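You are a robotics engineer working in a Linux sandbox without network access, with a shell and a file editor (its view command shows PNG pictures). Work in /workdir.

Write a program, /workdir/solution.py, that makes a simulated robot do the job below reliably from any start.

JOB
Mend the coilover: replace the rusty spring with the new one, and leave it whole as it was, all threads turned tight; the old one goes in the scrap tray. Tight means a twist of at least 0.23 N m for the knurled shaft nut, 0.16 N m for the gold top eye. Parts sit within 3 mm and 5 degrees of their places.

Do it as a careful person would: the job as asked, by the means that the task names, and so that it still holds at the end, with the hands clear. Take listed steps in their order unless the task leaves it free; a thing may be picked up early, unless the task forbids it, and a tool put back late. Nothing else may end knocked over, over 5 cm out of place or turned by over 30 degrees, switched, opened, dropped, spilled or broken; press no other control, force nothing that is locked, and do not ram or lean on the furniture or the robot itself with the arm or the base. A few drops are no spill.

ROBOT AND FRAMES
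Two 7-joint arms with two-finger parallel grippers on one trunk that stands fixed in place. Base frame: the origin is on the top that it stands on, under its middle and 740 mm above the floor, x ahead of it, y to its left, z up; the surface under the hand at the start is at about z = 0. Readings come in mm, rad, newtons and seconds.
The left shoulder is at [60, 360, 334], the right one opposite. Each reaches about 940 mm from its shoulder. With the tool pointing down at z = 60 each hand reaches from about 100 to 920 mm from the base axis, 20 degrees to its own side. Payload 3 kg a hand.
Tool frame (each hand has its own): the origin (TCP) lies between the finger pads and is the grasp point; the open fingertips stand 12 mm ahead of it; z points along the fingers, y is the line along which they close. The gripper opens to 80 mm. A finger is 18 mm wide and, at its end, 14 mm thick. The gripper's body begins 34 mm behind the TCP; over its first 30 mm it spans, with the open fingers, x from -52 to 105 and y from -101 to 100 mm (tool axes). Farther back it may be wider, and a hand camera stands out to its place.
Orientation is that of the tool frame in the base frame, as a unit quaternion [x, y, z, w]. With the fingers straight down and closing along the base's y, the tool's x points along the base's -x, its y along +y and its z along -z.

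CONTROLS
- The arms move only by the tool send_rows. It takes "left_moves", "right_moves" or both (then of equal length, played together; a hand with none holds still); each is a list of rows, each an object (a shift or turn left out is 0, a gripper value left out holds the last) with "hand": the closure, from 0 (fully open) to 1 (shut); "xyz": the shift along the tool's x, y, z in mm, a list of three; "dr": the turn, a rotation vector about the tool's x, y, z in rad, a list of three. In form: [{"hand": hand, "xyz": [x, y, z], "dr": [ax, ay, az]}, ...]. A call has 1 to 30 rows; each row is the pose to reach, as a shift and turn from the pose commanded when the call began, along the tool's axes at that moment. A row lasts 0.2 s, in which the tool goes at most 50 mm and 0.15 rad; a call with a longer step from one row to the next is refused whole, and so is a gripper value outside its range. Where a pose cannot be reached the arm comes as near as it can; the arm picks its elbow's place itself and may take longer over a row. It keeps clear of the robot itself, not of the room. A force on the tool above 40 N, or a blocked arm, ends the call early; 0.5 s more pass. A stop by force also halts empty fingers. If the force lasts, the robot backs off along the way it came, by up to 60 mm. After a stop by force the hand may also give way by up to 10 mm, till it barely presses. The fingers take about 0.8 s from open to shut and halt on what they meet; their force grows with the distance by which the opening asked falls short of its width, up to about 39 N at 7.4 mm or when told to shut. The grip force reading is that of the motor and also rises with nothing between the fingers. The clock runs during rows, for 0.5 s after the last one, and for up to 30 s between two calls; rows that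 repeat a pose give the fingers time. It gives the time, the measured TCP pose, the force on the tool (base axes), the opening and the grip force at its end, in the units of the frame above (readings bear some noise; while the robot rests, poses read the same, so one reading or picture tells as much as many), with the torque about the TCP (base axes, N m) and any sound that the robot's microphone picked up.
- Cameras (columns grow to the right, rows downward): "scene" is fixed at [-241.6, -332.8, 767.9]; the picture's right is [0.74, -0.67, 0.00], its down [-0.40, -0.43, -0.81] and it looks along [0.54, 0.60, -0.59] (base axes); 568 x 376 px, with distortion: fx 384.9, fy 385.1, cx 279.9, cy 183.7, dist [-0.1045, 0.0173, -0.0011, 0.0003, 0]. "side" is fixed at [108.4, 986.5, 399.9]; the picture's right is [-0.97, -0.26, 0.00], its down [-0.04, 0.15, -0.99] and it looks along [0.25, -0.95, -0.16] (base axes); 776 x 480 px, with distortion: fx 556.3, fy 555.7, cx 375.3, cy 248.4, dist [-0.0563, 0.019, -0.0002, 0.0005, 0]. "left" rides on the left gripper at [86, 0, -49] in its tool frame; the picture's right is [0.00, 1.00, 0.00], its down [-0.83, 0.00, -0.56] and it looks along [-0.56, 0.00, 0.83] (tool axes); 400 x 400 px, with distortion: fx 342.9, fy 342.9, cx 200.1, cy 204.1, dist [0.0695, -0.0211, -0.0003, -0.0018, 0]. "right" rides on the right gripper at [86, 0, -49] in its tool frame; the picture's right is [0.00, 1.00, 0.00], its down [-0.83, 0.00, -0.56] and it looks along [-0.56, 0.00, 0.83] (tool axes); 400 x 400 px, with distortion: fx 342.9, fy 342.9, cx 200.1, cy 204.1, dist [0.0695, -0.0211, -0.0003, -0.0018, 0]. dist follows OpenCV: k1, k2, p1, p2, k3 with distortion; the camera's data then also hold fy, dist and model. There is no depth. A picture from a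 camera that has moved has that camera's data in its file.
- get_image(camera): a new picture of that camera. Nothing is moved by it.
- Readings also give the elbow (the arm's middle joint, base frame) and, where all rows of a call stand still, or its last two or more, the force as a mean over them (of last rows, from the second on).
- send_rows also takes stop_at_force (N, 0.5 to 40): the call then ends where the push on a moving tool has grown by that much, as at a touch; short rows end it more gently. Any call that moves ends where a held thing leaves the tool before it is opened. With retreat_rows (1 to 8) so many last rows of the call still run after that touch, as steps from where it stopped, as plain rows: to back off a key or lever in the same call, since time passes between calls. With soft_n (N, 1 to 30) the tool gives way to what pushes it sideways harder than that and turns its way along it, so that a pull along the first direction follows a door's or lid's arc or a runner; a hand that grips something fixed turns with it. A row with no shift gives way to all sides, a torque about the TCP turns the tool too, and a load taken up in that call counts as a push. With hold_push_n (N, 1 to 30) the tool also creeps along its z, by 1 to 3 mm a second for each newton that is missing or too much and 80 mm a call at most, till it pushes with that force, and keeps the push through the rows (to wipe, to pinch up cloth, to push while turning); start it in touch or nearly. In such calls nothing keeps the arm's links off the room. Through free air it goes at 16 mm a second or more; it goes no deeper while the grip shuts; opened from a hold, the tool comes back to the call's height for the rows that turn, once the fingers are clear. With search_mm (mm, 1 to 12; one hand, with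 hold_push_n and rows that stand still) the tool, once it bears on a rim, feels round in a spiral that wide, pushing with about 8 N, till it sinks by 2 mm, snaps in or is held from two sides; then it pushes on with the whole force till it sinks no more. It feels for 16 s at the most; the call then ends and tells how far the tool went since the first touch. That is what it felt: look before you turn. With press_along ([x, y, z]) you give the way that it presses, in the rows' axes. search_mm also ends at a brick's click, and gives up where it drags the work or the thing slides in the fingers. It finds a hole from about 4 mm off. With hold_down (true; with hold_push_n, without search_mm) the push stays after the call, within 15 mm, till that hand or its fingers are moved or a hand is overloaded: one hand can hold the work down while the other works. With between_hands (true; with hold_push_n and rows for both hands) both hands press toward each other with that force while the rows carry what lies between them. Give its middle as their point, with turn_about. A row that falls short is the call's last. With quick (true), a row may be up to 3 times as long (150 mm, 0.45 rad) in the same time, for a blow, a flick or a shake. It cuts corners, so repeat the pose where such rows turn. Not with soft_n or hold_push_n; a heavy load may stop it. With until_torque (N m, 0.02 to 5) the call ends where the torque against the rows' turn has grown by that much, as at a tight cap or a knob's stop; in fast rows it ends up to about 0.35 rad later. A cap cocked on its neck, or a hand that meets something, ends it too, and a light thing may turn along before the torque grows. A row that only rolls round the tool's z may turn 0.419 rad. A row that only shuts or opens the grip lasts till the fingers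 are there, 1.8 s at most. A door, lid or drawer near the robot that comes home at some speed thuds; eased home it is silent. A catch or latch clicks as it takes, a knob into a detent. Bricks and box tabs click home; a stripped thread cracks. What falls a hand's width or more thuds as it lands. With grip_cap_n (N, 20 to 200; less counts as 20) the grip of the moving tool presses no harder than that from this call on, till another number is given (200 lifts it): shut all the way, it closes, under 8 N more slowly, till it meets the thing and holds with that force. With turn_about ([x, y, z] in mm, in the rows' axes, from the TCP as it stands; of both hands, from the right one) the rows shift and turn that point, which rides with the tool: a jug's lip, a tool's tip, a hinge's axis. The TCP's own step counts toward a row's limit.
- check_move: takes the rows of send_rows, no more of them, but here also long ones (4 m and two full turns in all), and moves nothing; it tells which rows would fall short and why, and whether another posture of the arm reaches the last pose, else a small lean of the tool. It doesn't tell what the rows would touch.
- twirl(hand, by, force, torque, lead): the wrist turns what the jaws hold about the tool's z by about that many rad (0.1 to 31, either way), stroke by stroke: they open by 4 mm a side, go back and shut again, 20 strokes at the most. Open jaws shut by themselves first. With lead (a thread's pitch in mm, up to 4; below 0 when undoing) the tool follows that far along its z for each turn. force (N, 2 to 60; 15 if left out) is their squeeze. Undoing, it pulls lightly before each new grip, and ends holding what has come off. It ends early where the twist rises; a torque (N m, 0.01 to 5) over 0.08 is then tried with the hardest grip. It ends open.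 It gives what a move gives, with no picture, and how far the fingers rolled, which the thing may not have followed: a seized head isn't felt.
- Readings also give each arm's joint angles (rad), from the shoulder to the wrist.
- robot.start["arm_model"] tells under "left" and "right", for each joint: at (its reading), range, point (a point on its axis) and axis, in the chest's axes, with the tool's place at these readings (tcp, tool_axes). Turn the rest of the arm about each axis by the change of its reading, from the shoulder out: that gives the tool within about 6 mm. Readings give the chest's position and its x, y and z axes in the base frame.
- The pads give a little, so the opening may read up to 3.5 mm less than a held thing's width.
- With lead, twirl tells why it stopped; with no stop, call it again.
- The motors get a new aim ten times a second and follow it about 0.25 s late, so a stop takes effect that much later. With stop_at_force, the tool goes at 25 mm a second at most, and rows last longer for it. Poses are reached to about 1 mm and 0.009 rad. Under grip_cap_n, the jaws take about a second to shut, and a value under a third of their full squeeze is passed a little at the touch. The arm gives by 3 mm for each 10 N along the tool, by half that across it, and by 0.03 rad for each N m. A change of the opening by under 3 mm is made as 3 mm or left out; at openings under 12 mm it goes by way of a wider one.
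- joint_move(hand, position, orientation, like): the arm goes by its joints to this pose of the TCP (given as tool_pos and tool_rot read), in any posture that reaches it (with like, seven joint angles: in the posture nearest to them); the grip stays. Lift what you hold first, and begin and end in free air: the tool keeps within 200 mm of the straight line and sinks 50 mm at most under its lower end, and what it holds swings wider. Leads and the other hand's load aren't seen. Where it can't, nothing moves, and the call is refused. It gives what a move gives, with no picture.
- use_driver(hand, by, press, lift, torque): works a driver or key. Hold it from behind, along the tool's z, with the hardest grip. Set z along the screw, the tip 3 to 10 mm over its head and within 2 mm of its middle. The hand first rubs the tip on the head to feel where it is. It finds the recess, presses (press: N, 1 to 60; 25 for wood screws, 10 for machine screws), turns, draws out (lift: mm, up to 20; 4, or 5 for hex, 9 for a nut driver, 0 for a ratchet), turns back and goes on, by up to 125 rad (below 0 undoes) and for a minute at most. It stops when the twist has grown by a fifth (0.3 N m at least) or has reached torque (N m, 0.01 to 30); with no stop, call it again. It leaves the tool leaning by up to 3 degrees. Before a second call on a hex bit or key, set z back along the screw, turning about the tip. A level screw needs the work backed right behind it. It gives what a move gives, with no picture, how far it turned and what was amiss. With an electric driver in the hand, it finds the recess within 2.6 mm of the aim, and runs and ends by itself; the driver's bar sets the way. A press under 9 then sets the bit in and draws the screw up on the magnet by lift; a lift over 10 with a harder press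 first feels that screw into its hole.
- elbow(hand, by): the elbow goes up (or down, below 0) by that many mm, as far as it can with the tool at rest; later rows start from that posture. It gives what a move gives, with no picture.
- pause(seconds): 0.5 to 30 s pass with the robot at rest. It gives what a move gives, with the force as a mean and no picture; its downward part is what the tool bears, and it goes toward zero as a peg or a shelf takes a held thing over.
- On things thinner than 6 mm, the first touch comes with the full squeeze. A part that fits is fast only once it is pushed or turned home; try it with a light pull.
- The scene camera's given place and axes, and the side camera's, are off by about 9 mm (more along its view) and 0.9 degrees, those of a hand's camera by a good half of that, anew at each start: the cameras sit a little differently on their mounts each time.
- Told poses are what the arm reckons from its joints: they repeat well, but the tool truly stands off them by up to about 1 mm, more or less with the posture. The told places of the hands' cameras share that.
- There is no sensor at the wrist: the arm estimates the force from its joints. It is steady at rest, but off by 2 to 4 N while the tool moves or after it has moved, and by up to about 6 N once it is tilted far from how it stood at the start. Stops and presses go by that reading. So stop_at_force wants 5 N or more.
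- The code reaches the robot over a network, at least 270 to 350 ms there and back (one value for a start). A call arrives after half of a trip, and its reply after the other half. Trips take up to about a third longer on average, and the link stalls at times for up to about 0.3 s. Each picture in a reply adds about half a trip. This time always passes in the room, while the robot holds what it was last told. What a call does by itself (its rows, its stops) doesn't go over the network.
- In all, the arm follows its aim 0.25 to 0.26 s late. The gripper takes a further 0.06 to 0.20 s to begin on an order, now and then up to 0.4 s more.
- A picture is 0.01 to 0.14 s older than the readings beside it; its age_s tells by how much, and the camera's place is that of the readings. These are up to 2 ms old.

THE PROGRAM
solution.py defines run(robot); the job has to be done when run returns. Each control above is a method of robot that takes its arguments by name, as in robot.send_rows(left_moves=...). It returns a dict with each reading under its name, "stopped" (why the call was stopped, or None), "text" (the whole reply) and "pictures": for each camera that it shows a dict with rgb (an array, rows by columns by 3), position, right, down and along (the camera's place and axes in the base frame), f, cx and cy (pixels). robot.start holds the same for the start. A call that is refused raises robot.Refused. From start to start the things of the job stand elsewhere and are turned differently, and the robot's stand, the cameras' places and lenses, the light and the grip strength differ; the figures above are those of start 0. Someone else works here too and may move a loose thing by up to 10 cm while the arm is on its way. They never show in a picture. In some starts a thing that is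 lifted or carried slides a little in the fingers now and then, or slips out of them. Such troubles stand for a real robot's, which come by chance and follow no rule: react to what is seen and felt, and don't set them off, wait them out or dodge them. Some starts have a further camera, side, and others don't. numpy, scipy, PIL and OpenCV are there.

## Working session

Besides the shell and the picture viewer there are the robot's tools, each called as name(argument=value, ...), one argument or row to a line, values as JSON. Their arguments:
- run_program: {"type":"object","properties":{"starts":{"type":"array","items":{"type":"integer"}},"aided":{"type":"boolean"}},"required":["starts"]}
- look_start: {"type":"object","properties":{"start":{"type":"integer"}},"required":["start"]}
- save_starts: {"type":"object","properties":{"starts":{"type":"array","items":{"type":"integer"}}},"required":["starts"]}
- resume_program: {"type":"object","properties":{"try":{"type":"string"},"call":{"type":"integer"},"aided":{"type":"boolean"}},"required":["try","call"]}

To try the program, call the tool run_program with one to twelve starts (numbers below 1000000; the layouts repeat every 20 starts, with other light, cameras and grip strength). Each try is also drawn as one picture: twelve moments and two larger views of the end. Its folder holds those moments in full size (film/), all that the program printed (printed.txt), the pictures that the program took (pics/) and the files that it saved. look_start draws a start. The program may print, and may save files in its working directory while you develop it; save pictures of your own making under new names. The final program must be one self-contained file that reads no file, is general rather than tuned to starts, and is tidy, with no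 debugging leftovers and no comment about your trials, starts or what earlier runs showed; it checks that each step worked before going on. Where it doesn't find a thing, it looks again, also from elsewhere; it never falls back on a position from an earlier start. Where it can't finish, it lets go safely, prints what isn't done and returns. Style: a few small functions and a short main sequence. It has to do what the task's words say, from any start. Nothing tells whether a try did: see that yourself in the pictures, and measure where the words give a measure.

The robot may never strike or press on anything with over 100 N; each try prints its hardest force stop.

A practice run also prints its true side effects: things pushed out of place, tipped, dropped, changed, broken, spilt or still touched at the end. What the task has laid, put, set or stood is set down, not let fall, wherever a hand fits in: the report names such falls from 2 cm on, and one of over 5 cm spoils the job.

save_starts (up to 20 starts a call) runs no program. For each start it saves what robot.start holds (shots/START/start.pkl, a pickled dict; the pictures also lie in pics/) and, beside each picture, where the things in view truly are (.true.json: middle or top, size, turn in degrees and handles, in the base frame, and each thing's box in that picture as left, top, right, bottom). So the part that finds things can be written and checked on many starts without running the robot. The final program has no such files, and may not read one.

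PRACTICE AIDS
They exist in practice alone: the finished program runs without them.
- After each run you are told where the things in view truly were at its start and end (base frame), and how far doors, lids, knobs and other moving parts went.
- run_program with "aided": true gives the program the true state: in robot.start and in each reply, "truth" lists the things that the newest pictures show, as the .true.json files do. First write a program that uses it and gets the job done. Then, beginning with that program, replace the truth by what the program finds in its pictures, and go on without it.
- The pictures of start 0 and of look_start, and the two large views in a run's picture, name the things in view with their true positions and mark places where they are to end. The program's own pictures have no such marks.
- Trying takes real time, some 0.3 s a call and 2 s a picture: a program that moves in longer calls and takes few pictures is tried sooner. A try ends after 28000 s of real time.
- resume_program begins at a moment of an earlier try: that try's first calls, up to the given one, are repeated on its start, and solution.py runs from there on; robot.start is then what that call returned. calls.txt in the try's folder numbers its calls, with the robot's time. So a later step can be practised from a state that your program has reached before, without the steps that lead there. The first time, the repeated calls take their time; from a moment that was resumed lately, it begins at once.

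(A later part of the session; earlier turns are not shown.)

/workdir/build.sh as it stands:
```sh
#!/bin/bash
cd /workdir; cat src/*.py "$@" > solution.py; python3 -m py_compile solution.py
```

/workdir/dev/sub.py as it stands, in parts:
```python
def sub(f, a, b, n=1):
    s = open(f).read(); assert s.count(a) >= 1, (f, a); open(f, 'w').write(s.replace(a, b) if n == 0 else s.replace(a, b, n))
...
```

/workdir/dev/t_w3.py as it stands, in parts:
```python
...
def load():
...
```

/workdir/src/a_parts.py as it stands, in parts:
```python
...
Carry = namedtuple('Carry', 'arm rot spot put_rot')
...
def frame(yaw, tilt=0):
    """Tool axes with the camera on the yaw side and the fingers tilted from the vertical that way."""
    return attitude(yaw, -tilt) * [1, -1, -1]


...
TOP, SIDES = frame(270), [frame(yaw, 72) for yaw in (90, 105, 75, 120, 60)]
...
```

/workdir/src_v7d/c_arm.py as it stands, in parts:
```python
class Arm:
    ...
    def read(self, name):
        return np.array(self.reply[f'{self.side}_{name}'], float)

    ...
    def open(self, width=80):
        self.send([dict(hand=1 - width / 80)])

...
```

```bash
cd /workdir; cat src/c_arm.py src/d_bench.py
```

```text
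class Arm:
    """One arm: its readings, its moves and a model of its joints."""

    def __init__(self, robot, side):
        self.robot, self.side, self.reply = robot, side, robot.start
        self.model = {key: np.array(value) for key, value in robot.start['arm_model'][side].items()}
        self.model['range'][3, 0] = 0.6  # the elbow stays well bent
        self.chest, self.mirror = np.array(robot.start['chest position']), self.model['axis'][0, 2]
        self.camera_error, self.fixtures = np.zeros(6), [wall_at(620)]
        self.state, self.solved, self.shunned = None, {}, []

    def read(self, name):
        return np.array(self.reply[f'{self.side}_{name}'], float)

    pos = property(lambda self: self.read('tool_pos'))
    rot = property(lambda self: Rotation.from_quat(self.read('tool_rot')).as_matrix())
    joints = property(lambda self: self.read('joint angles'))
    width = property(lambda self: float(self.read('width')))
    holding = property(lambda self: self.width > 6 and self.read('gripper_force') > 10)

    def view(self):
        return View(self.robot.get_image(camera=self.side)['pictures'][self.side], self.camera_error)

    def send(self, rows, **options):
        """Plays the rows; tells whether they were stopped early."""
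        self.reply = self.robot.send_rows(**{f'{self.side}_moves': rows}, **options)
        if 'left the tool' in (self.reply['stopped'] or ''):
            raise Retry('it slipped out of the fingers')
        return bool(self.reply['stopped'])

    def fail(self, pos, rot, why='the arm did not get there'):
        """Notes a pose that is not to be tried again, and that the posture needs setting afresh."""
        self.state = None
        self.shunned.append((pos, rot))
        raise Retry(why)

    def rows_to(self, pos, rot, step=35):
        """Rows along the straight way to a pose."""
        shift, turn = self.rot.T @ (pos - self.pos), Rotation.from_matrix(self.rot.T @ rot).as_rotvec()
        count = int(max(np.linalg.norm(shift) / step, np.linalg.norm(turn) / 0.13)) + 1
        return [dict(xyz=list(shift * k / count), dr=list(turn * k / count)) for k in range(1, count + 1)]

    def move(self, pos, rot=None, step=35, touch=None):
        """Goes straight to a pose, or until it touches something with that force."""
        rot = self.rot if rot is None else rot
        for _ in range(4):
            rows = self.rows_to(pos, rot, step)
            stopped = self.send(rows[:30], **({'stop_at_force': touch} if touch else {}))
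            if stopped or len(rows) <= 30:
                break
        if not (touch and stopped) and (np.linalg.norm(pos - self.pos) > 6 or angle_between(rot, self.rot) > 5):
            self.fail(pos, rot)

    def lower(self, height, slack):
        """Goes down gently, to just under that height or to a touch; tells whether it came within the slack."""
        for _ in range(2):
            self.move(np.r_[self.pos[:2], height - 2], step=4, touch=6)
            if self.pos[2] < height + slack:
                return True
        return False

    def rise(self, height):
        if self.pos[2] < height - 2:
            self.move(np.r_[self.pos[:2], height])

    def reach(self, pos, rot, over=0, height=TRAVEL_HEIGHT, touch=None):
        """Goes up to that height, across and down to so far over the pose; for a wide turn, by the joints."""
        turn, end = angle_between(self.rot, rot), pos + over * UP
        postures = self.postures(pos, rot) or self.postures(end, rot)
        if (self.state != 'working' or (turn > 45 and self.rot[:, 2] @ rot[:, 2] < 0.99)
                or (postures and abs(postures[0] - self.joints).max() > 1.9)):
            self.swing(np.r_[pos[:2], max(end[2], SWING_HEIGHT)], rot, (postures or self.fail(pos, rot))[0])
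        else:
            if turn > 10 or apart(pos, self.pos) > 65:
                self.rise(height)
            self.move(np.r_[pos[:2], max(end[2], self.pos[2])], rot)
        if self.pos[2] > end[2] + 2:
            self.move(end, rot, touch=touch)

    def swing(self, pos, rot, joints):
        """Goes up and back from the wall as far as it can, and on by the joints, if need be close to the robot."""
        x, y, z = *self.pos[:2], max(self.pos[2], SWING_HEIGHT)
        for clear in np.array([(x, y, z), (min(x, 440), y, z)]):
            if np.linalg.norm(clear - self.pos) > 15:
                if self.send(self.rows_to(clear, self.rot)) or self.pos[2] < 120:
                    self.fail(pos, rot)
        drawn_in, goal = (*self.skeleton(DRAWN_IN_POSTURE)[:2], DRAWN_IN_POSTURE), (pos, rot, joints)
        if not (self.joint_move(*goal) or (self.joint_move(*drawn_in) and self.joint_move(*goal))):
            self.fail(pos, rot)
        self.state = 'working'

    def sweeps_clear(self, start, end):
        """Whether the tool stays up, and the arm off the fixtures, on the way from one posture to the other."""
        way = [(*self.skeleton(joints)[:2], 80, joints) for joints in np.linspace(start, end, 15)]
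        gaps, heights = [clearance(self.balls(*step), self.fixtures) for step in way], [pos[2] for pos, *_ in way]
        return min(gaps) > min(12, gaps[0], gaps[-1]) - 4 and min(heights) > min(heights[0], heights[-1]) - 40

    def joint_move(self, pos, rot, joints):
        if not self.sweeps_clear(self.joints, joints):
            return False
        try:
            self.reply = self.robot.joint_move(hand=self.side, position=list(pos), like=list(joints),
                                               orientation=list(Rotation.from_matrix(rot).as_quat()))
        except self.robot.Refused:
            return False
        return not self.reply['stopped']

    def rest(self):
        """Folds the arm away, with the shoulder's narrow side to the table."""
        if self.state != 'resting':
            self.swing(*self.skeleton(REST_POSTURE)[:2], REST_POSTURE)
        self.state = 'resting'

    def roll(self, angle, pitch=0, **options):
        """Turns about the tool's z, following a thread of that pitch; tells whether it was stopped early."""
        steps = np.linspace(0, angle, int(abs(angle) / 0.35) + 2)[1:]
        return self.send([dict(dr=[0, 0, a], xyz=[0, 0, a * pitch / (2 * np.pi)]) for a in steps], **options)

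    def press(self, rows, **options):
        """Plays the rows while pushing lightly straight down."""
        self.send(rows, hold_push_n=8, press_along=list(self.rot.T @ -UP), **options)

    def open(self, width=80):
        self.send([dict(hand=1 - width / 80)])

    def close(self):
        self.send([dict(hand=1)])

    def skeleton(self, joints):
        """Tool position and axes, and a point on each joint's axis with its direction."""
        axes = self.model['axis'] / np.linalg.norm(self.model['axis'], axis=1, keepdims=True)
        turns = Rotation.from_rotvec(axes * (joints - self.model['at'])[:, None]).as_matrix()
        rot, shift, points, directions = np.eye(3), self.chest, [], []
        for point, axis, turn in zip(self.model['point'], axes, turns):
            points.append(rot @ point + shift)
            directions.append(rot @ axis)
            rot, shift = rot @ turn, shift + rot @ (point - turn @ point)
        return rot @ self.model['tcp'] + shift, rot @ self.model['tool_axes'].T, np.array(points), np.array(directions)

    def solve(self, pos, rot, joints):
        """Joint angles for a pose, near the given ones and off the joints' limits, or None."""
        limits = (self.model['range'] + [0.08, -0.08]).T
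        for _ in range(40):
            tcp, axes, points, directions = self.skeleton(joints)
            error = np.r_[(pos - tcp) / 300, Rotation.from_matrix(rot @ axes.T).as_rotvec()]
            if np.linalg.norm(error) < 0.003:
                return joints
            jacobian = np.vstack([np.cross(directions, tcp - points).T / 300, directions.T])
            change = jacobian.T @ np.linalg.solve(jacobian @ jacobian.T + 1e-3 * np.eye(6), error)
            joints = np.clip(joints + change * min(1, 0.4 / abs(change).max()), *limits)
        return None

    def postures(self, pos, rot):
        key = tuple(np.round(np.r_[pos, 100 * rot.ravel()]))
        if key not in self.solved:
            self.solved[key] = self.work_out_postures(pos, rot)
        return self.solved[key]

    def work_out_postures(self, pos, rot):
        """Joint angles, elbow up, for the hand high above a pose and come down to it, or None."""
        bearing = self.mirror * np.radians(heading_of(pos - self.chest - self.model['point'][0]))
        last = (bearing - self.mirror * np.arctan2(-rot[0, 1], rot[1, 1]) + 1.25 * np.pi) % (2 * np.pi) - 1.25 * np.pi
        seeds = [[bearing, 0.3, 0, 2.1, 0, 0.75, last]]
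        if tilt_of(-rot[:, 2]) > 45:
            seeds.insert(0, SIDE_POSTURES[int(rot[2, 0] < 0)])
        for seed in seeds:
            way = [np.array(seed)]
            for height in (SWING_HEIGHT, TIGHTEST_HEIGHT, 0):
                way.append(None if way[-1] is None else self.solve(np.r_[pos[:2], max(pos[2], height)], rot, way[-1]))
            if way[-1] is not None and abs(np.array(way)[:, 2]).max() < 0.9:
                return way[1], way[-1]
        return None

    def balls(self, pos, rot, opening, joints=None):
        """Balls (x, y, z, radius) that fill the hand and, given the joint angles, the forearm."""
        fingers = [(0, side * (opening / 2 + out), z, radius) for side in (-1, 1)
                   for out, z, radius in ((7, 3, 9), (12, -12, 10), (20, -26, 12))]
        body = [(x, y, z, 20) for x in (-32, 12) for y in range(-81, 82, 27) for z in (-54, -80)]
        camera, wrist = [(55, 0, -58, 22), (83, 0, -58, 22)], [(0, 0, -130, 48), (0, 0, -190, 52)]
        balls = np.array(fingers + body + camera + wrist, float)
        balls[:, :3] = balls[:, :3] @ rot.T + pos
        if joints is None:
            return balls
        _, _, points, directions = self.skeleton(joints)
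        fork = points[5] + 85 * self.mirror * directions[5]  # the forearm holds the wrist from one side
        return np.vstack([balls, (*fork, 52), np.c_[np.linspace(points[5], points[3], 6), np.full(6, 72)]])

    def has_room(self, pos, rot, opening, posts, gap):
        """Whether the arm reaches the pose, and comes down to it with that gap to the posts."""
        if (pos[2] < lowest(rot, CORNERS) - 0.1 or clearance(self.balls(pos, rot, opening), posts) < gap
                or any(apart(pos, at) < 60 and angle_between(rot, axes) < 25 for at, axes in self.shunned)):
            return False
        postures = self.postures(pos, rot)
        return bool(postures) and clearance(self.balls(pos, rot, opening, postures[1]), posts) >= gap


def good_grips(part, pose):
    """Grips that leave the part level: the tool axes, and the tool's tilt for setting it down."""
    if level(pose):
        across_flats = [frame(heading_of(pose.rot[:, 0]) + turn) for turn in (0, 180)]
        return [(rot, 0) for rot in (across_flats if part is EYE else frames(0))]
    heading, tilt = heading_of(pose.rot[:, 2]), tilt_of(pose.rot[:, 2])
    tip = tilt - 180 if tilt > 135 else tilt
    grips = [(frame(heading + turn, lean), lean + way * share * tip) for share in (1, 0.9, 0.8)
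             for lean in (0, 20, -15, 35, -25, -30, 50, 60) for turn, way in ((0, 1), (180, -1))]
    return [grip for grip in grips if grip[1] < 85]


def any_grips(part, pose):
    """Grips that move the part as it lies."""
    heading = heading_of(pose.rot[:, 0 if level(pose) else 2]) if part is EYE or not level(pose) else 270
    turns = sorted(range(-180, 180, 15), key=lambda turn: (turn % 90 > 0, abs(turn)))
    grips = [(frame(heading + turn, tilt), tilt) for tilt in (0, 20, 35, 50, 60) for turn in turns]
    return [grip for grip in grips if width_of(part, pose, grip[0]) < opening_for(part) - 6]


def can_set_down(part, pose, rot, tilt):
    """Whether the hand, with that grip and at that tilt, stays off the table until the part is on it."""
    put_rot = frame(0, tilt)
    return put_point(part, pose, Carry(None, rot, 0 * UP, put_rot))[0][2] + LEEWAY >= lowest(put_rot, CORNERS)


def turning_grips():
    """Grips for a disc that is upside down on the damper: set down past its edge, it tips right way up."""
    return [(frame(yaw, tilt), tilt + 122) for tilt in (-62, -70) for yaw in (265, 250, 280, 235, 295, 220, 205)]


class Bench:
    """What stands where on the table, and where there is room."""

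    def __init__(self, right, left, axis, tray, leaflet, wall):
        self.right, self.left = right, left
        self.axis, self.wall, self.side_error = axis, wall, np.zeros(3)
        self.furnish(tray, leaflet)
        self.tower = self.tower_side = self.damper_side = self.side_room = None
        self.lain = []  # where fallen parts were taken from: carrying one back there would gain nothing
        self.poses = {part: set_down(part, self.damper_spot(part), attitude(270))
                      for part in (EYE, NUT, PERCH, WASHER, SEAT, MAIN, COUPLER, RUSTY)}

    def furnish(self, tray, leaflet):
        """Notes where the tray and the leaflet stand, and with that the tall things, as posts."""
        board = [(*place(leaflet, [u, v, 0])[:2], 14, min(265, 2 * u))
                 for u in (10, 30, 50, 70, 90, 115, 145, 180) for v in np.linspace(-205, 205, 21)]
        wall = wall_at(self.wall - 8 if self.wall else max(board)[0] + 8)
        self.tray, self.leaflet = tray, leaflet
        self.right.fixtures = self.left.fixtures = board + [wall, (*self.axis[:2], 6, SHAFT_TOP)]

    def damper_spot(self, part):
        """Where the part's foot goes on the damper; from the side, things are seen a little off their places."""
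        return self.axis + self.side_error * (part in TOWER) + part.level * UP

    def tower_spot(self, part):
        below, height = TOWER[part]
        return np.r_[(self.poses[below].middle if below else self.tower)[:2], height]

    def on_damper(self, pose):
        return apart(pose.middle, self.axis) < 12 and pose.middle[2] > 50

    def on_tower(self, part, pose):
        shift = pose.middle - set_down(part, self.tower_spot(part), pose.rot).middle
        return upright(pose) and apart(shift, (0, 0)) < 12 and abs(shift[2]) < 5

    def stacked(self, part, pose):
        """Whether the part is at or over one of its own places in a stack."""
        spots = [self.damper_spot(part)] + ([self.tower_spot(part)] if part in TOWER else [])
        return any(apart(pose.middle, spot) < 20 and pose.middle[2] > spot[2] for spot in spots)

    def in_tray(self, part, pose):
        reach = [extent(part, pose.rot, axis) for axis in self.tray.rot.T]
        return (abs((pose.middle - self.tray.middle) @ self.tray.rot) + reach < (73, 58, 62)).all()

    def supports(self, without):
        """What a part may rest on, as posts: the damper's plate and its bolts, the tray's floor and the other parts."""
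        posts = [(*(self.axis[:2] + (dx, dy)), 25, 8) for dx in (-22, 22) for dy in (-38, 0, 38)]
        posts += [(*(self.axis[:2] + (dx, dy)), 8, 14) for dx in (-33, 33) for dy in (-48, 48)]
        posts += [(*place(self.tray, [u, v, 0])[:2], 35, 4) for u in (-40, 0, 40) for v in (-24, 24)]
        return posts + [(*pose.middle[:2], np.hypot(part.radius, 0 if level(pose) else part.height / 2),
                         top_of(part, pose)[2]) for part, pose in self.poses.items() if part is not without]

    def surface(self, part, grid):
        """The grid's points at the height of what the part would rest on there."""
        x, y, radius, height = np.array(self.supports(part)).T
        return np.c_[grid[:, :2], ((np.hypot(grid[:, :1] - x, grid[:, 1:2] - y) < radius) * height).max(axis=1)]

    def posts(self, without=None, floor=0):
        """Everything in the way above that floor, as posts."""
        x, y, _ = self.axis
        robot = [(0, 0, 42, 900), (60, 360, 98, 450), (60, -360, 98, 450)]
        damper = [(x, y, 16, 130), (x, y, 30, 50)] + [(x, y - dy, 15, 42) for dy in (40, 55, 72)]
        rim = [(*place(self.tray, [u, v, 0])[:2], 6, 28)
               for u in np.linspace(-67, 67, 12) for v in np.linspace(-52, 52, 10) if abs(u) > 66 or abs(v) > 51]
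        posts = np.array(robot + damper + rim + self.right.fixtures + self.supports(without))
        return posts[posts[:, 3] > floor + 4.5 * (floor > 2)]

    def spots(self, *places):
        """Spots of the table in front of the robot, the nearest to the damper and those places first."""
        spots = lattice((360, -40, 0), (200, 340, 0), 20)
        return sorted(spots, key=lambda spot: sum(apart(spot, place) for place in (self.axis, *places)))

    def side_poses(self, spot, rot):
        """The lowest poses in which the right hand takes a ring on that spot from the side, and looks at it."""
        return [(point(MAIN, set_down(MAIN, spot, np.eye(3)), rot), rot) for point in (grasp_point, look_point)]

    def open_side(self, spot, posts, gaps):
        """The first tool axes for side work on the spot that leave one of these gaps, or None."""
        return next((rot for gap, rot in product(gaps, SIDES)
                     if all(self.right.has_room(*pose, 80, posts, gap) for pose in self.side_poses(spot, rot))), None)

    def room_taken(self, spot, rot):
        """The balls of the right arm at side work on the spot."""
        return np.vstack([self.right.balls(pos, rot, 80, self.right.postures(pos, rot)[1])
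                          for pos, _ in self.side_poses(spot, rot)])

    def plan_tower(self):
        """Picks the side to work from at the damper, and a spot for the tower that is open from a side and above."""
        posts = self.posts(NEW)
        around = [post for post in posts if apart(post, self.axis) > 75]
        self.damper_side = self.open_side(self.axis, around, (12, 4, -6, -18))
        if self.damper_side is None:
            raise GiveUp('the springs cannot be reached from the side')
        at_damper = self.room_taken(self.axis, self.damper_side)
        for gap, spare, spot in product((20, 12, 4), (125, 0), self.spots()):
            if (apart(spot, self.poses[NEW].middle) >= spare and apart(spot, self.tray.middle) > 105 + gap
                    and clearance([(*spot[:2], 0, 60)], posts) > 0
                    and clearance(at_damper, [(*spot[:2], 28, 115)]) > gap
                    and any(self.right.has_room(spot + 95 * UP, rot, 80, posts, gap) for rot in frames(0))):
                self.tower, self.tower_side = spot, self.open_side(spot, posts, [gap])
                if self.tower_side is not None:
                    self.side_room = np.vstack([at_damper, self.room_taken(spot, self.tower_side)])
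                    return
        raise GiveUp('there is no room to stand the main spring')

    def is_free(self, part, spot, posts, gap):
        """Whether the part can wait on that spot of the table without being in the way."""
        reach = max(part.radius, part.height / 2)
        fallen = [pose.middle for other, pose in self.poses.items() if other is not part and not level(pose)]
        if clearance([(*spot[:2], 0, reach + 15)], posts) <= gap or any(apart(spot, at) < 140 for at in fallen):
            return False
        return part is MAIN or (apart(spot, self.tower) > reach + 55 + gap
                                and clearance(self.side_room, [(*spot[:2], reach, part.height)]) > min(gap, 15))

    def at_hand(self, part, pose, posts, gap):
        """Whether the right arm has a good grip for the part there."""
        return any(self.right.has_room(grasp_point(part, pose, rot), rot, opening_for(part), posts, gap)
                   for rot, tilt in good_grips(part, pose) if can_set_down(part, pose, rot, tilt))

    def viewpoints(self, part, pose, goal):
        """Poses of the right hand from which its camera sees the part, the nearest first."""
        if part in TOWER and (self.on_damper(pose) or (goal != 'tray' and self.on_tower(part, pose))):
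            rot = self.damper_side if self.on_damper(pose) else self.tower_side
            return [(look_point(part, pose, rot) + rise * UP, rot) for rise in (0, 70)]
        if self.on_damper(pose):
            return [(look_point(part, pose, rot), rot) for rot in (frame(180), frame(360))]
        posts, top = self.posts(part), top_of(part, pose)
        backs = (70, 220, 0) if part is MAIN else (0, 90, 220)
        ways = [(look_point(part, pose, rot) - back * rot @ SIGHT, rot)
                for back, rot in chain(product(backs, frames(0, 20, 35)), product((220, 400), frames(-20)))]
        return ((pos, rot) for pos, rot in ways if pos[0] > 40 and in_sight(pos + rot @ CAMERA, top, posts)
                and self.right.has_room(pos, rot, 80, posts, ROOMY))

    def grips(self, part, pose, arm, gap):
        """Ways for the arm to take the part with that gap, the best first: tool axes and tilt for setting it down."""
        if self.on_damper(pose) and not upside_down(pose):
            return [(TOP, 0)]
        posts = self.posts(part, foot_of(part, pose))
        grips = turning_grips() if self.on_damper(pose) else good_grips(part, pose)
        if gap < ROOMY and not self.on_damper(pose):
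            grips += any_grips(part, pose)
        return ((rot, tilt) for rot, tilt in grips
                if arm.has_room(grasp_point(part, pose, rot), rot, opening_for(part), posts, gap))

    def fits(self, part, pose, carry, posts, gap):
        """Whether the hand has room at the end of the carry."""
        pos, _ = put_point(part, pose, carry)
        return carry.arm.has_room(pos + LEEWAY * UP, carry.put_rot, opening_for(part), posts, gap)

    def carry_on(self, part, pose, goal, arm, rot, tilt):
        """A carry with that grip to the part's goal, or to the tower on the way there, or None."""
        if goal == 'table' or not level(pose) or self.on_damper(pose) or arm is self.left:
            return None
        if part not in TOWER:
            square = any(np.allclose(rot, good) for good, _ in good_grips(part, pose))
            spot = self.damper_spot(part) + STEP * (part is SEAT and upside_down(pose)) * UP
            return Carry(arm, rot, spot, TOP) if square else None
        spot = self.tray.middle + 4 * UP if goal == 'tray' else self.tower_spot(part) - self.side_error
        posts, carries = self.posts(part, spot[2]), [Carry(arm, rot, spot, put_rot) for put_rot in frames(tilt)]
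        fitting = (carry for gap in (ROOMY, 7, 3) for carry in carries if self.fits(part, pose, carry, posts, gap))
        return next(fitting, None)

    def carry_aside(self, part, pose, goal, arm, rot, tilt):
        """A carry with that grip to a free spot where the right arm can take the part again, or None."""
        if not can_set_down(part, pose, rot, tilt):
            return None
        posts, choice = self.posts(part), frames(tilt)
        spots = [spot for spot in [self.tower] * (part is MAIN) + self.spots(pose.middle)
                 if (arm is self.right or spot[1] > -200) and all(apart(spot, at) > 60 for at in self.lain)]
        for gap in (20, 12, 4):
            for spot in (spot for spot in spots if self.is_free(part, spot, posts, gap)):
                for carry in (Carry(arm, rot, spot, put_rot) for put_rot in choice):
                    settled = set_down(part, spot, levelled(part, put_point(part, pose, carry)[1].rot, 60))
                    if self.fits(part, pose, carry, posts, gap) and self.at_hand(part, settled, posts, max(gap, 10)):
                        return carry
        return None

    def plan(self, part, pose, goal, gaps=(ROOMY, 7, 1)):
        """The next carry with one of these gaps: towards the part's goal, or else to a better place; or None."""
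        if part in TOWER and self.on_damper(pose):
            return Carry(self.right, self.damper_side, self.tower_spot(part), self.tower_side)
        if part in TOWER and goal == 'damper' and self.on_tower(part, pose):
            return Carry(self.right, self.tower_side, self.damper_spot(part), self.damper_side)
        ways = [(arm, gap) for arm, gap in product((self.right, self.left), gaps) if arm is self.right or gap < ROOMY]
        carries = (route(part, pose, goal, arm, *grip) for route in (self.carry_on, self.carry_aside)
                   for arm, gap in ways for grip in self.grips(part, pose, arm, gap))
        return next(filter(None, carries), None)

    def drag(self, part, pose):
        """Arm, pose and shift for a fingertip on the part's top to draw it to where there is more room; or None."""
        posts, top = self.posts(part, foot_of(part, pose)), top_of(part, pose)
        shift = max((50 * attitude(heading)[:, 0] for heading in range(0, 360, 15)),
                    key=lambda shift: sum(clearance([(*(top + k * shift)[:2], 0, 0)], posts) for k in (0.3, 0.6, 1)))
        for gap, arm, rot in product((ROOMY, 3), (self.right, self.left), frames(0, 20, 35, 50, -35, 60)):
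            pos = top - 0.2 * shift - rot @ FINGERTIPS[np.argmin(FINGERTIPS @ rot[2])]
            if all(arm.has_room(at, rot, 0, posts, gap) for at in (pos, pos + shift)):
                return arm, pos, rot, shift
        return None

    def neighbours(self, part):
        """The loose parts round that one, the topmost first."""
        near = [other for other, pose in self.poses.items() if other is not part and not self.on_damper(pose)
                and not self.in_tray(other, pose) and apart(pose.middle, self.poses[part].middle) < 130]
        return sorted(near, key=lambda other: -self.poses[other].middle[2])
```

```bash
cd /workdir; cat src/e_job.py; cat dev/log.py; cat dev/c.sh; cat dev/sub.py
```

```text
class Thread:
    """The right hand's work on the nut or the eye, in half turns about the damper's axis."""

    def __init__(self, arm, bench, part):
        self.arm, self.bench, self.part = arm, bench, part

    def feel_axis(self):
        """Jaws that shut on a fixed part draw the hand to its middle, which corrects the axis as seen."""
        across = self.arm.rot[:, 1] * (1 - UP)
        self.bench.axis = self.bench.axis + 0.6 * across * (across @ (self.arm.pos - self.bench.axis))

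    def regrip(self, yaw, undone):
        """Takes a new hold on the part, which is undone by that many rad."""
        arm, part = self.arm, self.part
        arm.open(opening_for(part) - 8)
        arm.roll(np.radians((heading_of(arm.rot[:, 0]) - 90) % 360 + 90 - yaw))
        lift = part.pitch * np.clip(undone / (2 * np.pi), 0, part.turns)
        arm.move(self.bench.damper_spot(part) + (part.height / 2 + part.hold + lift) * UP, frame(yaw))
        arm.close()
        if not arm.holding:
            raise Retry('it has come off the shaft')

    def lifts(self):
        """Pulls lightly on what is held: whether it comes along."""
        before = self.arm.pos[2]
        self.arm.send([dict(xyz=[0, 0, -5])])
        if self.arm.pos[2] > before + 2.8:
            return True
        self.arm.send([dict(xyz=[0, 0, 5])])
        return False

    def undo(self):
        self.feel_axis()
        self.arm.roll(-np.pi / 2, self.part.pitch)
        for stroke in range(2 * self.part.turns + 10):
            if self.lifts():
                return
            self.regrip(180, (stroke + 0.5) * np.pi)
            self.feel_axis()
            self.arm.roll(-np.pi, self.part.pitch)
        raise GiveUp(f'the {self.part.name} does not come off')

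    def start(self):
        self.arm.roll(np.pi / 2, self.part.pitch)
        if self.lifts():
            raise Retry('the thread did not catch')

    def run_down(self):
        """Turns the started part to just short of its seat."""
        undone = (self.part.turns - 0.25) * 2 * np.pi
        while undone > 0.41:
            self.regrip(360, undone)
            angle = min(np.pi, undone - 0.4)
            if self.arm.roll(angle, self.part.pitch, until_torque=0.7):
                raise Retry('the thread binds before its end')
            undone -= angle

    def tighten(self, steps):
        """Turns on, by so many steps at most, until the part stands and pries the jaws open with twist to spare."""
        arm, widths, twists = self.arm, [], []
        for _ in range(steps):
            arm.roll(0.07)
            widths.append(arm.width)
            twists.append(arm.read('moment')[2])
            pried = widths[-1] - min(widths)
            if pried > self.part.pry and np.ptp(twists) > self.part.twist + 0.15:
                return
            if pried > 4:
                break
        raise Retry('it does not come tight')


class Job:
    """The steps of the repair."""

    def __init__(self, robot):
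        self.right, self.left = Arm(robot, 'right'), Arm(robot, 'left')
        self.arm, self.bench = self.right, None
        self.tight, self.seen, self.setbacks = set(), set(), 0

    def use(self, arm):
        """Sends the other arm out of the way."""
        (self.left if arm is self.right else self.right).rest()
        self.arm = arm

    def overviews(self):
        """Sets of pictures of the whole table from high above, each from other places."""
        for x, tilt, outwards in ((280, 22, 0), (400, 8, 0), (220, 10, 90), (320, 10, 45)):
            self.use(self.right)
            views = []
            for y in (-230, 0, 230):
                self.right.reach(np.array([x, y, 480.]), frame(180 + outwards * (y > 0), tilt))
                views.append(self.right.view())
            yield views

    def sight(self, *searches):
        """The poses of things that stand on the table, from the first overview that shows them all."""
        for views in self.overviews():
            fits = [fit_fixture(views, *search) for search in searches]
            if min(map(score_of, fits)) > FAIR_FIT:
                return [fit.pose for fit in fits]
        raise GiveUp('the things of the job are not all in sight')

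    def survey(self):
        """Finds damper, tray, leaflet, new spring and wall, and plans where to work."""
        plate, = self.sight(PLATE)
        axis = self.calibrate(plate.middle)
        tray, leaflet, spring = self.sight(TRAY, LEAFLET, SPARE)
        self.right.reach(np.array([400, -230, 480.]), frame(180))
        self.bench = Bench(self.right, self.left, axis, tray, leaflet, wall_in(self.right.view()))
        self.bench.poses[NEW] = spring
        self.bench.plan_tower()

    def calibrate(self, axis):
        """Looks at the perch from all round: that gives the error of the camera's mount, and the damper's axis."""
        def misses(guess):
            for view in views:
                view.mount(guess[:6])
            errors = [view.local(np.r_[guess[6:], height]) - point for view, point in zip(views, seen)]
            across_sight = [error - 0.95 * point * (error @ point) / (point @ point)
                            for error, point in zip(errors, seen)]
            return np.r_[np.ravel(across_sight), guess[:3] / 15, guess[3:6] / 0.03]

        arm, views, shape, height = self.right, [], shape_of(PERCH), PERCH.level + PERCH.height / 2
        for yaw, x, y, z in ((180, 0, 45, 340), (180, 0, 0, 270), (360, 0, 0, 270), (360, 0, -45, 340),
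                             (270, -25, -35, 285), (270, -25, 35, 285), (270, 20, 0, 270), (270, 0, 0, 270)):
            arm.reach(axis + z * UP - frame(yaw) @ [x, y, 0], frame(yaw))
            views.append(arm.view())
        for span in ((24, 24, 9), (3, 3, 3)):
            starts = [best_of([view], shape, lattice(axis + height * UP, span, 3), np.eye(3), 2) for view in views]
            seen = [view.local(refine([view], shape, start.pose, (1.5, 1.5, 2), (0, 0, 0)).pose.middle)
                    for view, start in zip(views, starts)]
            best = least_squares(misses, np.r_[np.zeros(6), axis[:2]], loss='soft_l1', f_scale=0.4).x
            residue, axis = np.median(abs(misses(best))), np.r_[best[6:], 0]
        if residue > 1:
            raise GiveUp('the top of the coilover cannot be made out')
        arm.camera_error = best[:6]
        return axis

    def look(self, part, guess, goal):
        """Takes two close pictures, far apart, of where the part is guessed to be; after a setback from elsewhere."""
        ways = list(islice(self.bench.viewpoints(part, guess, goal), 20))
        if not ways:
            return None
        cameras = np.array([pos + rot @ CAMERA for pos, rot in ways])
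        first = 7 * self.setbacks % len(ways)
        self.use(self.right)
        views = []
        for index in (first, np.linalg.norm(cameras - cameras[first], axis=1).argmax()):
            self.right.reach(*ways[index], touch=15 if self.setbacks else None)  # a fallen part may be in the way
            views.append(self.right.view())
        fit = locate(views, part, guess, self.bench)
        least = SURE_FIT if part is MAIN else GOOD_FIT  # the damper has parts of the main spring's colour
        return fit.pose if fit.score > least else None

    def guesses(self, part):
        """Where the part was last known to be, and then wherever something like it shows on the table."""
        yield self.bench.poses[part]
        self.seen.clear()
        with suppress(GiveUp):
            self.bench.furnish(*self.sight(TRAY, LEAFLET))  # the falling part may have knocked them
        tried = []
        for views in self.overviews():
            fits = resting_fits(views, part, self.bench, lattice(TABLE, ROLLING_SPAN, 7))
            fresh = [fit for fit in fits if all(apart(fit.pose.middle, spot) > 15 for spot in tried)]
            for fit in distinct(fresh, 3, 45):
                tried.append(fit.pose.middle)
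                yield fit.pose

    def find(self, part, goal):
        for guess in self.guesses(part):
            for _ in range(3):
                pose = self.look(part, guess, goal)
                if not pose:
                    break
                if np.linalg.norm(pose.middle - guess.middle) < 15:
                    self.bench.poses[part] = pose
                    return pose
                guess = pose
        raise GiveUp(f'the {part.name} cannot be found')

    def arrived(self, part, pose, goal):
        bench = self.bench
        if goal == 'damper':
            miss = pose.middle - set_down(part, bench.damper_spot(part), pose.rot).middle
            return upright(pose) and np.linalg.norm(miss) < 3.5 and (not part.pitch or part in self.tight)
        if goal == 'tower':
            return bench.on_tower(part, pose)
        if goal == 'table':
            return level(pose) and bench.is_free(part, pose.middle, bench.posts(part), -8)
        if apart(pose.middle, bench.tray.middle) < 70:
            bench.tray, = self.sight(TRAY)
        return bench.in_tray(part, pose)

    def bring(self, part, goal):
        """Gets the part to the 'damper', the 'tower', the 'tray' or the 'table', and sees it there."""
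        below = TOWER[part][0] if part in TOWER and goal in ('tower', 'damper') else None
        for _ in range(30):
            try:
                pose = self.find(part, goal)
                if self.arrived(part, pose, goal):
                    self.setbacks = 0
                    return self.seen.add(part)
                if below and below not in self.seen and apart(pose.middle, self.bench.tower) > 40:
                    self.bring(below, 'tower')
                elif not self.advance(part, pose, goal):
                    self.free(part)
            except Retry as trouble:
                print(f'{part.name}: {trouble}')
                self.seen.clear()
                self.setbacks += 1
                self.let_go()
        raise GiveUp(f'the {part.name} did not get to the {goal}')

    def advance(self, part, pose, goal, *gaps):
        """Makes the next carry towards the goal; tells whether there was one to make."""
        carry = self.bench.plan(part, pose, goal, *gaps)
        if carry:
            self.carry(part, pose, carry)
        return bool(carry)

    def set_aside(self, part, *gaps):
        return self.advance(part, self.find(part, 'table'), 'table', *gaps)

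    def draw_out(self, part):
        """Rolls or drags the part a little way with the shut fingers; tells whether they could get to it."""
        drag = self.bench.drag(part, self.bench.poses[part])
        if drag:
            arm, pos, rot, shift = drag
            self.use(arm)
            arm.close()
            arm.reach(pos, rot, 70)
            arm.lower(pos[2] - 6, 15)
            arm.press([{}] * 5 + arm.rows_to(arm.pos + shift, arm.rot, 8))
            arm.move(arm.pos + 70 * UP)
            arm.open()
        return bool(drag)

    def free(self, part):
        """Gets out a part that is hemmed in: moves its neighbours, eases the fingers in beside it or draws it out."""
        self.seen.clear()
        self.setbacks += 1
        if not (any(self.set_aside(other) and self.set_aside(part) for other in self.bench.neighbours(part))
                or (self.setbacks % 3 and self.set_aside(part, [-7])) or self.draw_out(part)):
            self.right.shunned, self.left.shunned = [], []
            raise Retry('there is no way to take it from where it lies')

    def carry(self, part, pose, carry):
        """Takes the part and sets it down; if that cannot be done, it goes back to where it was."""
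        bench, arm = self.bench, carry.arm
        if bench.on_damper(pose) and part not in TOWER:
            pose = Pose(np.r_[bench.axis[:2], pose.middle[2]], pose.rot)
        elif bench.on_damper(pose) and part is COUPLER and not bench.side_error.any():
            bench.side_error = (pose.middle - bench.axis) * (1 - UP)
        elif not level(pose):
            bench.lain.append(pose.middle)
        self.use(arm)
        self.pick(part, pose, carry.rot)
        pos, end = put_point(part, pose, carry)
        threading = part.pitch and bench.on_damper(end) and not upside_down(end)
        try:
            self.put(part, end, pos, carry.put_rot)
            if threading:
                Thread(arm, bench, part).start()
        except Retry:
            if arm.holding:
                self.put(part, pose, grasp_point(part, pose, carry.rot), carry.rot)
                if threading and part is NUT and self.setbacks % 2:  # of its like ends, one takes the thread
                    bench.poses[part] = Pose(pose.middle, pose.rot * [1, -1, -1])
            elif apart(arm.pos, end.middle) < apart(arm.pos, pose.middle):
                bench.poses[part] = end
            raise
        bench.poses[part] = set_down(part, carry.spot, levelled(part, end.rot, 60))
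        if threading:
            Thread(arm, bench, part).run_down()
            Thread(arm, bench, part).tighten(10 + self.setbacks if part is EYE else 36)  # the eye has to end square
            self.tight.add(part)
        arm.open(opening_for(part))

    def pick(self, part, pose, rot):
        """Grips the part and lifts it clear, off its thread and the shaft if it is on the damper."""
        arm, grasp = self.arm, grasp_point(part, pose, rot)
        arm.open(opening_for(part))
        arm.reach(grasp, rot, max(70, SHAFT_TOP - grasp[2]) if self.setbacks else 70)
        if not arm.lower(grasp[2] + 2, 0.5):
            arm.fail(grasp, rot, 'something is in the way of the fingers')
        arm.close()
        width = width_of(part, pose, rot)
        least = width if level(pose) and part is not EYE else min(width, 14)  # it may turn a narrower side to the jaws
        if not least - 5.5 < arm.width < width + 3.5:
            arm.fail(grasp, rot, 'the fingers did not get it squarely')
        self.tight.discard(part)
        if self.bench.on_damper(pose):
            if part.pitch and not upside_down(pose):
                Thread(arm, self.bench, part).undo()
            arm.move(np.r_[arm.pos[:2], grasp[2] + SHAFT_TOP + 16 + part.height / 2 - pose.middle[2]], step=6)
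        elif part is MAIN and clearance([(*place(pose, [0, 0, -40]), 15)], arm.fixtures) < 0:  # under the leaflet
            arm.move(arm.pos + 45 * pose.rot[:, 2] + 4 * UP, step=6)

    def put(self, part, end, pos, rot):
        """Brings the held part down on its place, over the shaft if that is on the damper."""
        arm, mounting = self.arm, self.bench.on_damper(end)
        hang = pos[2] - foot_of(part, end)
        height = max(TRAVEL_HEIGHT, SHAFT_TOP + 20 + hang)
        arm.rise(height)
        arm.reach(pos, rot, SHAFT_TOP + 12 + hang - pos[2] if mounting else 30, height)
        if not arm.holding:
            raise Retry('it slipped out of the fingers')
        seated = max(pos[2] + mounting * part.pitch * part.turns, lowest(rot, CORNERS) + 1)
        if (not arm.lower(seated, 2.5) or part is NUT) and mounting and part.bore:
            arm.press([{}] * 3, search_mm=5)
            arm.lower(seated, 2.5)
        if arm.pos[2] > seated + 7:
            raise Retry('it does not go down to its place')

    def let_go(self):
        """Sets down whatever the hand still holds, and draws the hand up."""
        with suppress(Retry):
            if self.arm.holding:
                self.arm.lower(0, 0)
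        self.arm.open()
        self.arm.send([dict(xyz=list(self.arm.rot.T @ (rise * UP))) for rise in (15, 30, 45, 60)])


def run(robot):
    job = Job(robot)
    try:
        job.survey()
        for part in (NEW, EYE, NUT, PERCH, WASHER, SEAT):
            job.bring(part, 'table')
        for part in (MAIN, COUPLER, RUSTY):
            job.bring(part, 'tower')
        job.bring(RUSTY, 'tray')
        for part in (NEW, COUPLER, MAIN, SEAT, WASHER, PERCH, NUT, EYE):
            job.bring(part, 'damper')
        print('The coilover is mended.')
    except (GiveUp, robot.Refused) as reason:
        print(f'Not done: {reason}.')
    finally:
        job.let_go()

import json, os, sys, pickle, time, traceback
np.set_printoptions(precision=1, suppress=True, linewidth=200)
_out = sys.stdout; sys.stdout = open('log.txt', 'w', buffering=1)
TRUTH = {}; TAG = ['survey']; JOB = []
def dump(d):
    with open('looks.pkl', 'ab') as f: pickle.dump(d, f)
def _view(arm):
    r = arm.robot.get_image(camera=arm.side)
    T = {t['name']: t for t in r.get('truth', [])}; TRUTH.update(T)
    pic = dict(r['pictures'][arm.side]); pic['rgb'] = cv2.imencode('.png', pic['rgb'])[1]
    b = JOB[0].bench if JOB else None
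    st = b and dict(axis=b.axis, side_error=b.side_error, tray=tuple(b.tray), leaflet=tuple(b.leaflet), tower=b.tower, tower_side=b.tower_side, damper_side=b.damper_side, side_room=b.side_room, poses={p.name: tuple(q) for p, q in b.poses.items()})
    dump(dict(tag=TAG[0], guess=TAG[1:], pic=pic, truth=T, pos=arm.pos, rot=arm.rot, side=arm.side, err=arm.camera_error, clock=arm.reply['clock'], bench=st))
    return View(r['pictures'][arm.side], arm.camera_error)
Arm.view = _view
def desc(rot): return '%d/%d' % (round(np.degrees(np.arctan2(-rot[0, 1], rot[1, 1])) + 180) % 360, round(np.degrees(np.arctan2(rot[2, 0], -rot[2, 2]))))
def short(part): return part.name.split()[-1] if 'spring' != part.name.split()[-1] else part.name.split()[-2]
def _st(a): return 't%d %s%s %s w%.1f F%s' % (a.reply['clock'], a.side[0], desc(a.rot), a.pos, a.width, a.read('wrist_force'))
def _dev(a):
    q = a.postures(a.pos, a.rot)
    if not q: return 'noIK'
    P, Q = a.skeleton(a.read('joint angles'))[2], a.skeleton(q[1])[2]
    return 'dev %d %d' % (np.linalg.norm(P[5] - Q[5]), np.linalg.norm(P[3] - Q[3]))
def _tru(arm, part): return [(t['centre'], t['yaw'], t['tilt']) for t in arm.reply.get('truth', []) if t['name'] == part.name]
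def _wrap(cls, name, show):
    f = getattr(cls, name)
    def g(self, *a, **k):
        try: r = f(self, *a, **k)
        except GiveUp as e:
            show(self, a, 'RAISED %s' % e); raise
        show(self, a, r); return r
    setattr(cls, name, g)
_init = Job.__init__
def init(self, robot): _init(self, robot); JOB.append(self)
Job.__init__ = init
_look = Job.look
def look(self, part, guess, goal):
    TRUTH.pop(part.name, None); TAG[:] = ['look ' + part.name, tuple(guess)]
    try: return _look(self, part, guess, goal)
    finally: TAG[:] = ['search ' + part.name]
Job.look = look
_locate = locate
def locate(views, part, guess, bench):
    fit = _locate(views, part, guess, bench); t = TRUTH.get(part.name); p = fit.pose
    tilt = tilt_of(p.rot[:, 2]); tilt = min(tilt, 180 - tilt) if part is NUT else tilt; err = p.middle - t['centre'] if t else None
    tt = t and (t['tilt'] if part in (EYE, PERCH, SEAT) else min(t['tilt'], 180 - t['tilt']))
    bad = fit.score > GOOD_FIT and (t and (abs(err).max() > 3 or abs(tilt - tt) > 8)) or t and fit.score <= GOOD_FIT
    print('look', short(part), 't%d' % JOB[0].arm.reply['clock'], JOB[0].arm.side[0] + desc(JOB[0].arm.rot), '%.2f' % fit.score, p.middle, 'tilt %d' % tilt, 'err', err, t and 'tt %d' % t['tilt'],
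          'dh %d' % ((heading_of(p.rot[:, 0]) - t['yaw'] + 90) % 180 - 90) if t and part is EYE else '', 'BAD' if bad else '')
    return fit
_wrap(Bench, 'plan', lambda b, a, r: print('  plan', short(a[0]), a[2], a[3:], r if r is None or isinstance(r, str) else f'{r.arm.side[0]}{desc(r.rot)} > {r.spot} {desc(r.put_rot)}'))
for _n in ('pick', 'put'):
    _wrap(Job, _n, lambda j, a, r, n=_n: print('  ', n, r or '', _st(j.arm), _tru(j.arm, a[0]), _dev(j.arm)))
for _n in ('undo', 'start', 'run_down', 'tighten'):
    _wrap(Thread, _n, lambda j, a, r, n=_n: print('  ', n, r or '', _st(j.arm), 'M', round(j.arm.read('moment')[2], 2), _tru(j.arm, j.part), 'axis', j.bench.axis[:2]))
_send = Arm.send
def send(self, rows, **o):
    try: return _send(self, rows, **o)
    finally:
        st = self.reply['stopped']; snd = [l[:90] for l in self.reply['text'].split('\n') if 'sound' in l or 'heard' in l]
        if snd or (st and 'as much as was asked' not in st): print('      STOP t%d' % self.reply['clock'], self.pos, (st or '')[:110], snd)
Arm.send = send
_fail = Arm.fail
def fail(self, pos, rot, *why):
    if not why: print('      FAIL', pos, desc(rot), 'at', _st(self), self.read('joint angles'), str(sys.exc_info()[1])[:200])
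    _fail(self, pos, rot, *why)
Arm.fail = fail
_roll = Arm.roll
def roll(self, angle, *a, **k):
    r = _roll(self, angle, *a, **k)
    if angle == 0.07: print('%s:%.1f:%.2f' % (desc(self.rot)[:-2], self.width, self.read('moment')[2]), end=' ')
    return r
Arm.roll = roll
_survey = Job.survey
def survey(self):
    _survey(self); b = self.bench; g = lambda n, k='centre': np.array(TRUTH.get(n, {}).get(k, [0, 0])[:2])
    print('survey t%d' % self.arm.reply['clock'], b.axis[:2], 'err', b.axis[:2] - g('gold top eye'), 'tray', b.tray.middle[:2] - g('scrap tray'), 'new', b.poses[NEW].middle[:2] - g('new spring'), 'leaf', place(b.leaflet, [96, 0, 0])[:2] - g('leaflet'), 'wall %d' % (b.wall - b.axis[0]), 'side', desc(b.damper_side), 'tower', b.tower[:2], desc(b.tower_side), 'cam', self.right.camera_error[:3], np.degrees(self.right.camera_error[3:]))
Job.survey = survey
_run = run
def run(robot):
    try: _run(robot)
    except Exception:
        traceback.print_exc(file=sys.stdout); print('CRASH', traceback.format_exc()[-200:], file=_out)
    L = open('log.txt').read(); print('cpu %d' % time.process_time(), 'slips', L.count('left the tool'), 'BAD', L.count('BAD'), 'FAIL', L.count('FAIL'), L.strip().split('\n')[-1][:100], file=_out)
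_jm = Arm.joint_move
def jm(self, pos, rot, joints):
    q0, t0 = self.joints, self.reply['clock']; way = np.array([self.skeleton(q)[0] for q in np.linspace(q0, joints, 15)]); u = way[-1] - way[0]; u = u / (np.linalg.norm(u) + 1e-6)
    clear = self.sweeps_clear(q0, joints); ok = _jm(self, pos, rot, joints)
    if clear: open('joint.txt', 'a').write('%s t%d ok%d sink %d dev %d span %.2f miss %.2f dt %.1f hold %d\n' % (self.side[0], t0, ok, min(way[0, 2], way[-1, 2]) - way[:, 2].min(), np.linalg.norm(np.cross(way - way[0], u), axis=1).max(), abs(q0 - joints).max(), abs(self.joints - joints).max(), self.reply['clock'] - t0, self.holding))
    if not ok or self.reply['stopped']: print('      JOINT', self.side[0], 'clear', clear, pos, desc(rot), 'from', desc(self.rot), (self.reply['stopped'] or '')[:80])
    return ok
Arm.joint_move = jm
_wrap(Bench, 'drag', lambda b, a, r: print('  drag', short(a[0]), r and (r[0].side[0] + desc(r[2]), r[1], r[3])))
_wrap(Job, 'draw_out', lambda j, a, r: print('   drawn', r, _st(j.arm), _tru(j.arm, a[0])))
_wrap(Bench, 'furnish', lambda b, a, r: print('  furnish', [(p - TRUTH[n]['centre'][:2]) for p, n in ((b.tray.middle[:2], 'scrap tray'), (place(b.leaflet, [96, 0, 0])[:2], 'leaflet')) if n in TRUTH]))
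#!/bin/bash
grep -v "sank and\|^  File\|^    [a-z_~^]" | sed 's/ F\[[^]]*\]//; s/\.0,/,/g; s/\.0\]/]/g; s/  */ /g; s/\[ /[/g; s/ \]/]/g; s/stopped in row//; s/; the commanded pose is now[a-z ]*//' | cut -c1-${1:-190}
def sub(f, a, b, n=1):
    s = open(f).read(); assert s.count(a) >= 1, (f, a); open(f, 'w').write(s.replace(a, b) if n == 0 else s.replace(a, b, n))
def between(f, a, b, new):
    s = open(f).read(); i = s.index(a); j = s.index(b, i) if b else len(s); open(f, 'w').write(s[:i] + new + s[j:])
A, B, C, D, J = ('/workdir/src/%s.py' % n for n in ('a_parts', 'b_view', 'c_arm', 'd_bench', 'e_job'))
```

```bash
cd /workdir; cp -r src src_v7e; grep -n "TOP\b" src/*.py | grep -v SHAFT_TOP; grep -ln "\bTOP\b" dev/*.py | tr '\n' ' '; python3 - <<'E'
import json,glob
s=set()
for f in sorted(glob.glob('shots/*/pics/*scene.true.json')):
    d=json.load(open(f)); T=d if isinstance(d,list) else d.get('things',d)
    for t in T:
        if any(k in t['name'] for k in('perch','washer','seat')): s.add((t['name'],t.get('yaw')))
print(s)
E
```

```text
src/a_parts.py:92:TOP, SIDES = frame(270), [frame(yaw, 72) for yaw in (90, 105, 75, 120, 60)]
src/d_bench.py:170:            return [(TOP, 0)]
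src/d_bench.py:190:            return Carry(arm, rot, spot, TOP) if square else None
dev/base.py dev/e11.py dev/e20.py dev/e6.py dev/perch.py dev/x3.py {('white spring seat', -90.0), ('black top perch', -90.0), ('bronze thrust washer', -90.0)}
```

```bash
cd /workdir; python3 - <<'E'
exec(open('dev/sub.py').read())
sub(A, "TOP, SIDES = frame(270), [frame(yaw, 72) for yaw in (90, 105, 75, 120, 60)]\n",
'''SIDES = [frame(yaw, 72) for yaw in (90, 105, 75, 120, 60)]


def top_grip(part):
    """Tool axes for a part on the damper, from above; the twelve-sided discs are held by their flats."""
    return frame(270 if part.pitch else 285)
''')
sub(D, "return [(TOP, 0)]", "return [(top_grip(part), 0)]")
sub(D, "Carry(arm, rot, spot, TOP) if", "Carry(arm, rot, spot, top_grip(part)) if")
E
./build.sh; cd dev; time OMP_NUM_THREADS=1 python3 t_plan.py 0 20 2>&1 | tail -25 | cut -c1-170
```

```text
0 [318. 170.] 90 tower [480  60] 120 |  |  r255/0>210/0 |  r315/0>255/0 | carries 18 11s
1 [268.  70.] 90 tower [ 440 -160] 105 |  |  r180/20>195/20 |  r180/20>255/20 | carries 18 12s
2 [368. -30.] 90 tower [ 520 -200] 120 |  |  r270/0>210/0 |  r270/0>270/0 | carries 18 13s
3 [268. 170.] 90 tower [ 420 -160] 90 |  |  r270/0>300/0 |  l210/50>45/50 r150/0>270/0 | carries 19 13s
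4 [368.  70.] 90 tower [220 100] 90 |  |  r270/0>240/0 |  r270/0>270/0 | carries 18 1s
5 [368. 120.] 90 tower [220 120] 90 |  |  r270/0>180/0 |  r270/0>270/0 | carries 18 2s
6 [318. 170.] 90 tower [180 160] 90 |  |  r270/0>225/0 |  r15/20>270/20 | carries 18 2s
7 [368. 220.] 90 tower [220 220] 90 |  |  r285/0>300/0 |  r90/20>210/20 | carries 18 4s
8 [318. 120.] 90 tower [ 460 -260] 90 |  |  r270/0>210/0 |  r270/20>270/20 | carries 18 13s
9 [318.  70.] 90 tower [480 -20] 90 |  |  r270/20>255/20 |  r195/0>270/0 | carries 18 6s
10 [268. 120.] 90 tower [420  40] 90 |  |  r180/35>195/35 |  r285/0>270/0 | carries 18 8s
11 [368. 120.] 90 tower [220 120] 90 |  |  r270/0>300/0 |  r180/20>270/20 | carries 18 2s
12 [318.  20.] 90 tower [480 -80] 90 |  |  r270/20>150/20 |  r270/0>270/0 | carries 18 7s
13 [368.  20.] 90 tower [ 540 -120] 120 |  |  r270/0>210/0 |  r270/20>15/20 | carries 18 12s
14 [268.  20.] 105 tower [ 560 -360] 90 |  |  r270/0>315/0 |  r270/0>270/0 | carries 18 31s
15 [318.  70.] 90 tower [ 560 -140] 105 |  |  r270/0>300/0 |  r285/0>270/0 | carries 18 11s
16 [218.  70.] 105 tower [400 -20] 120 |  |  r0/20>240/20 |  l30/50>30/50 r165/0>255/0 | carries 19 20s
17 [368.  70.] 90 tower [220 100] 90 |  |  r270/0>225/0 |  r270/20>270/20 | carries 18 1s
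18 [368.  70.] 90 tower [220 100] 90 |  |  r270/0>315/0 |  r285/35>270/35 | carries 18 1s
19 [268.  70.] 90 tower [420 -20] 90 |  |  r270/35>225/35 |  r210/20>270/20 | carries 18 3s
real	1m28.888s
user	2m51.432s
sys	0m0.236s
```

```bash
cd /workdir; ./build.sh dev/log.py
```

```text
(no output)
```

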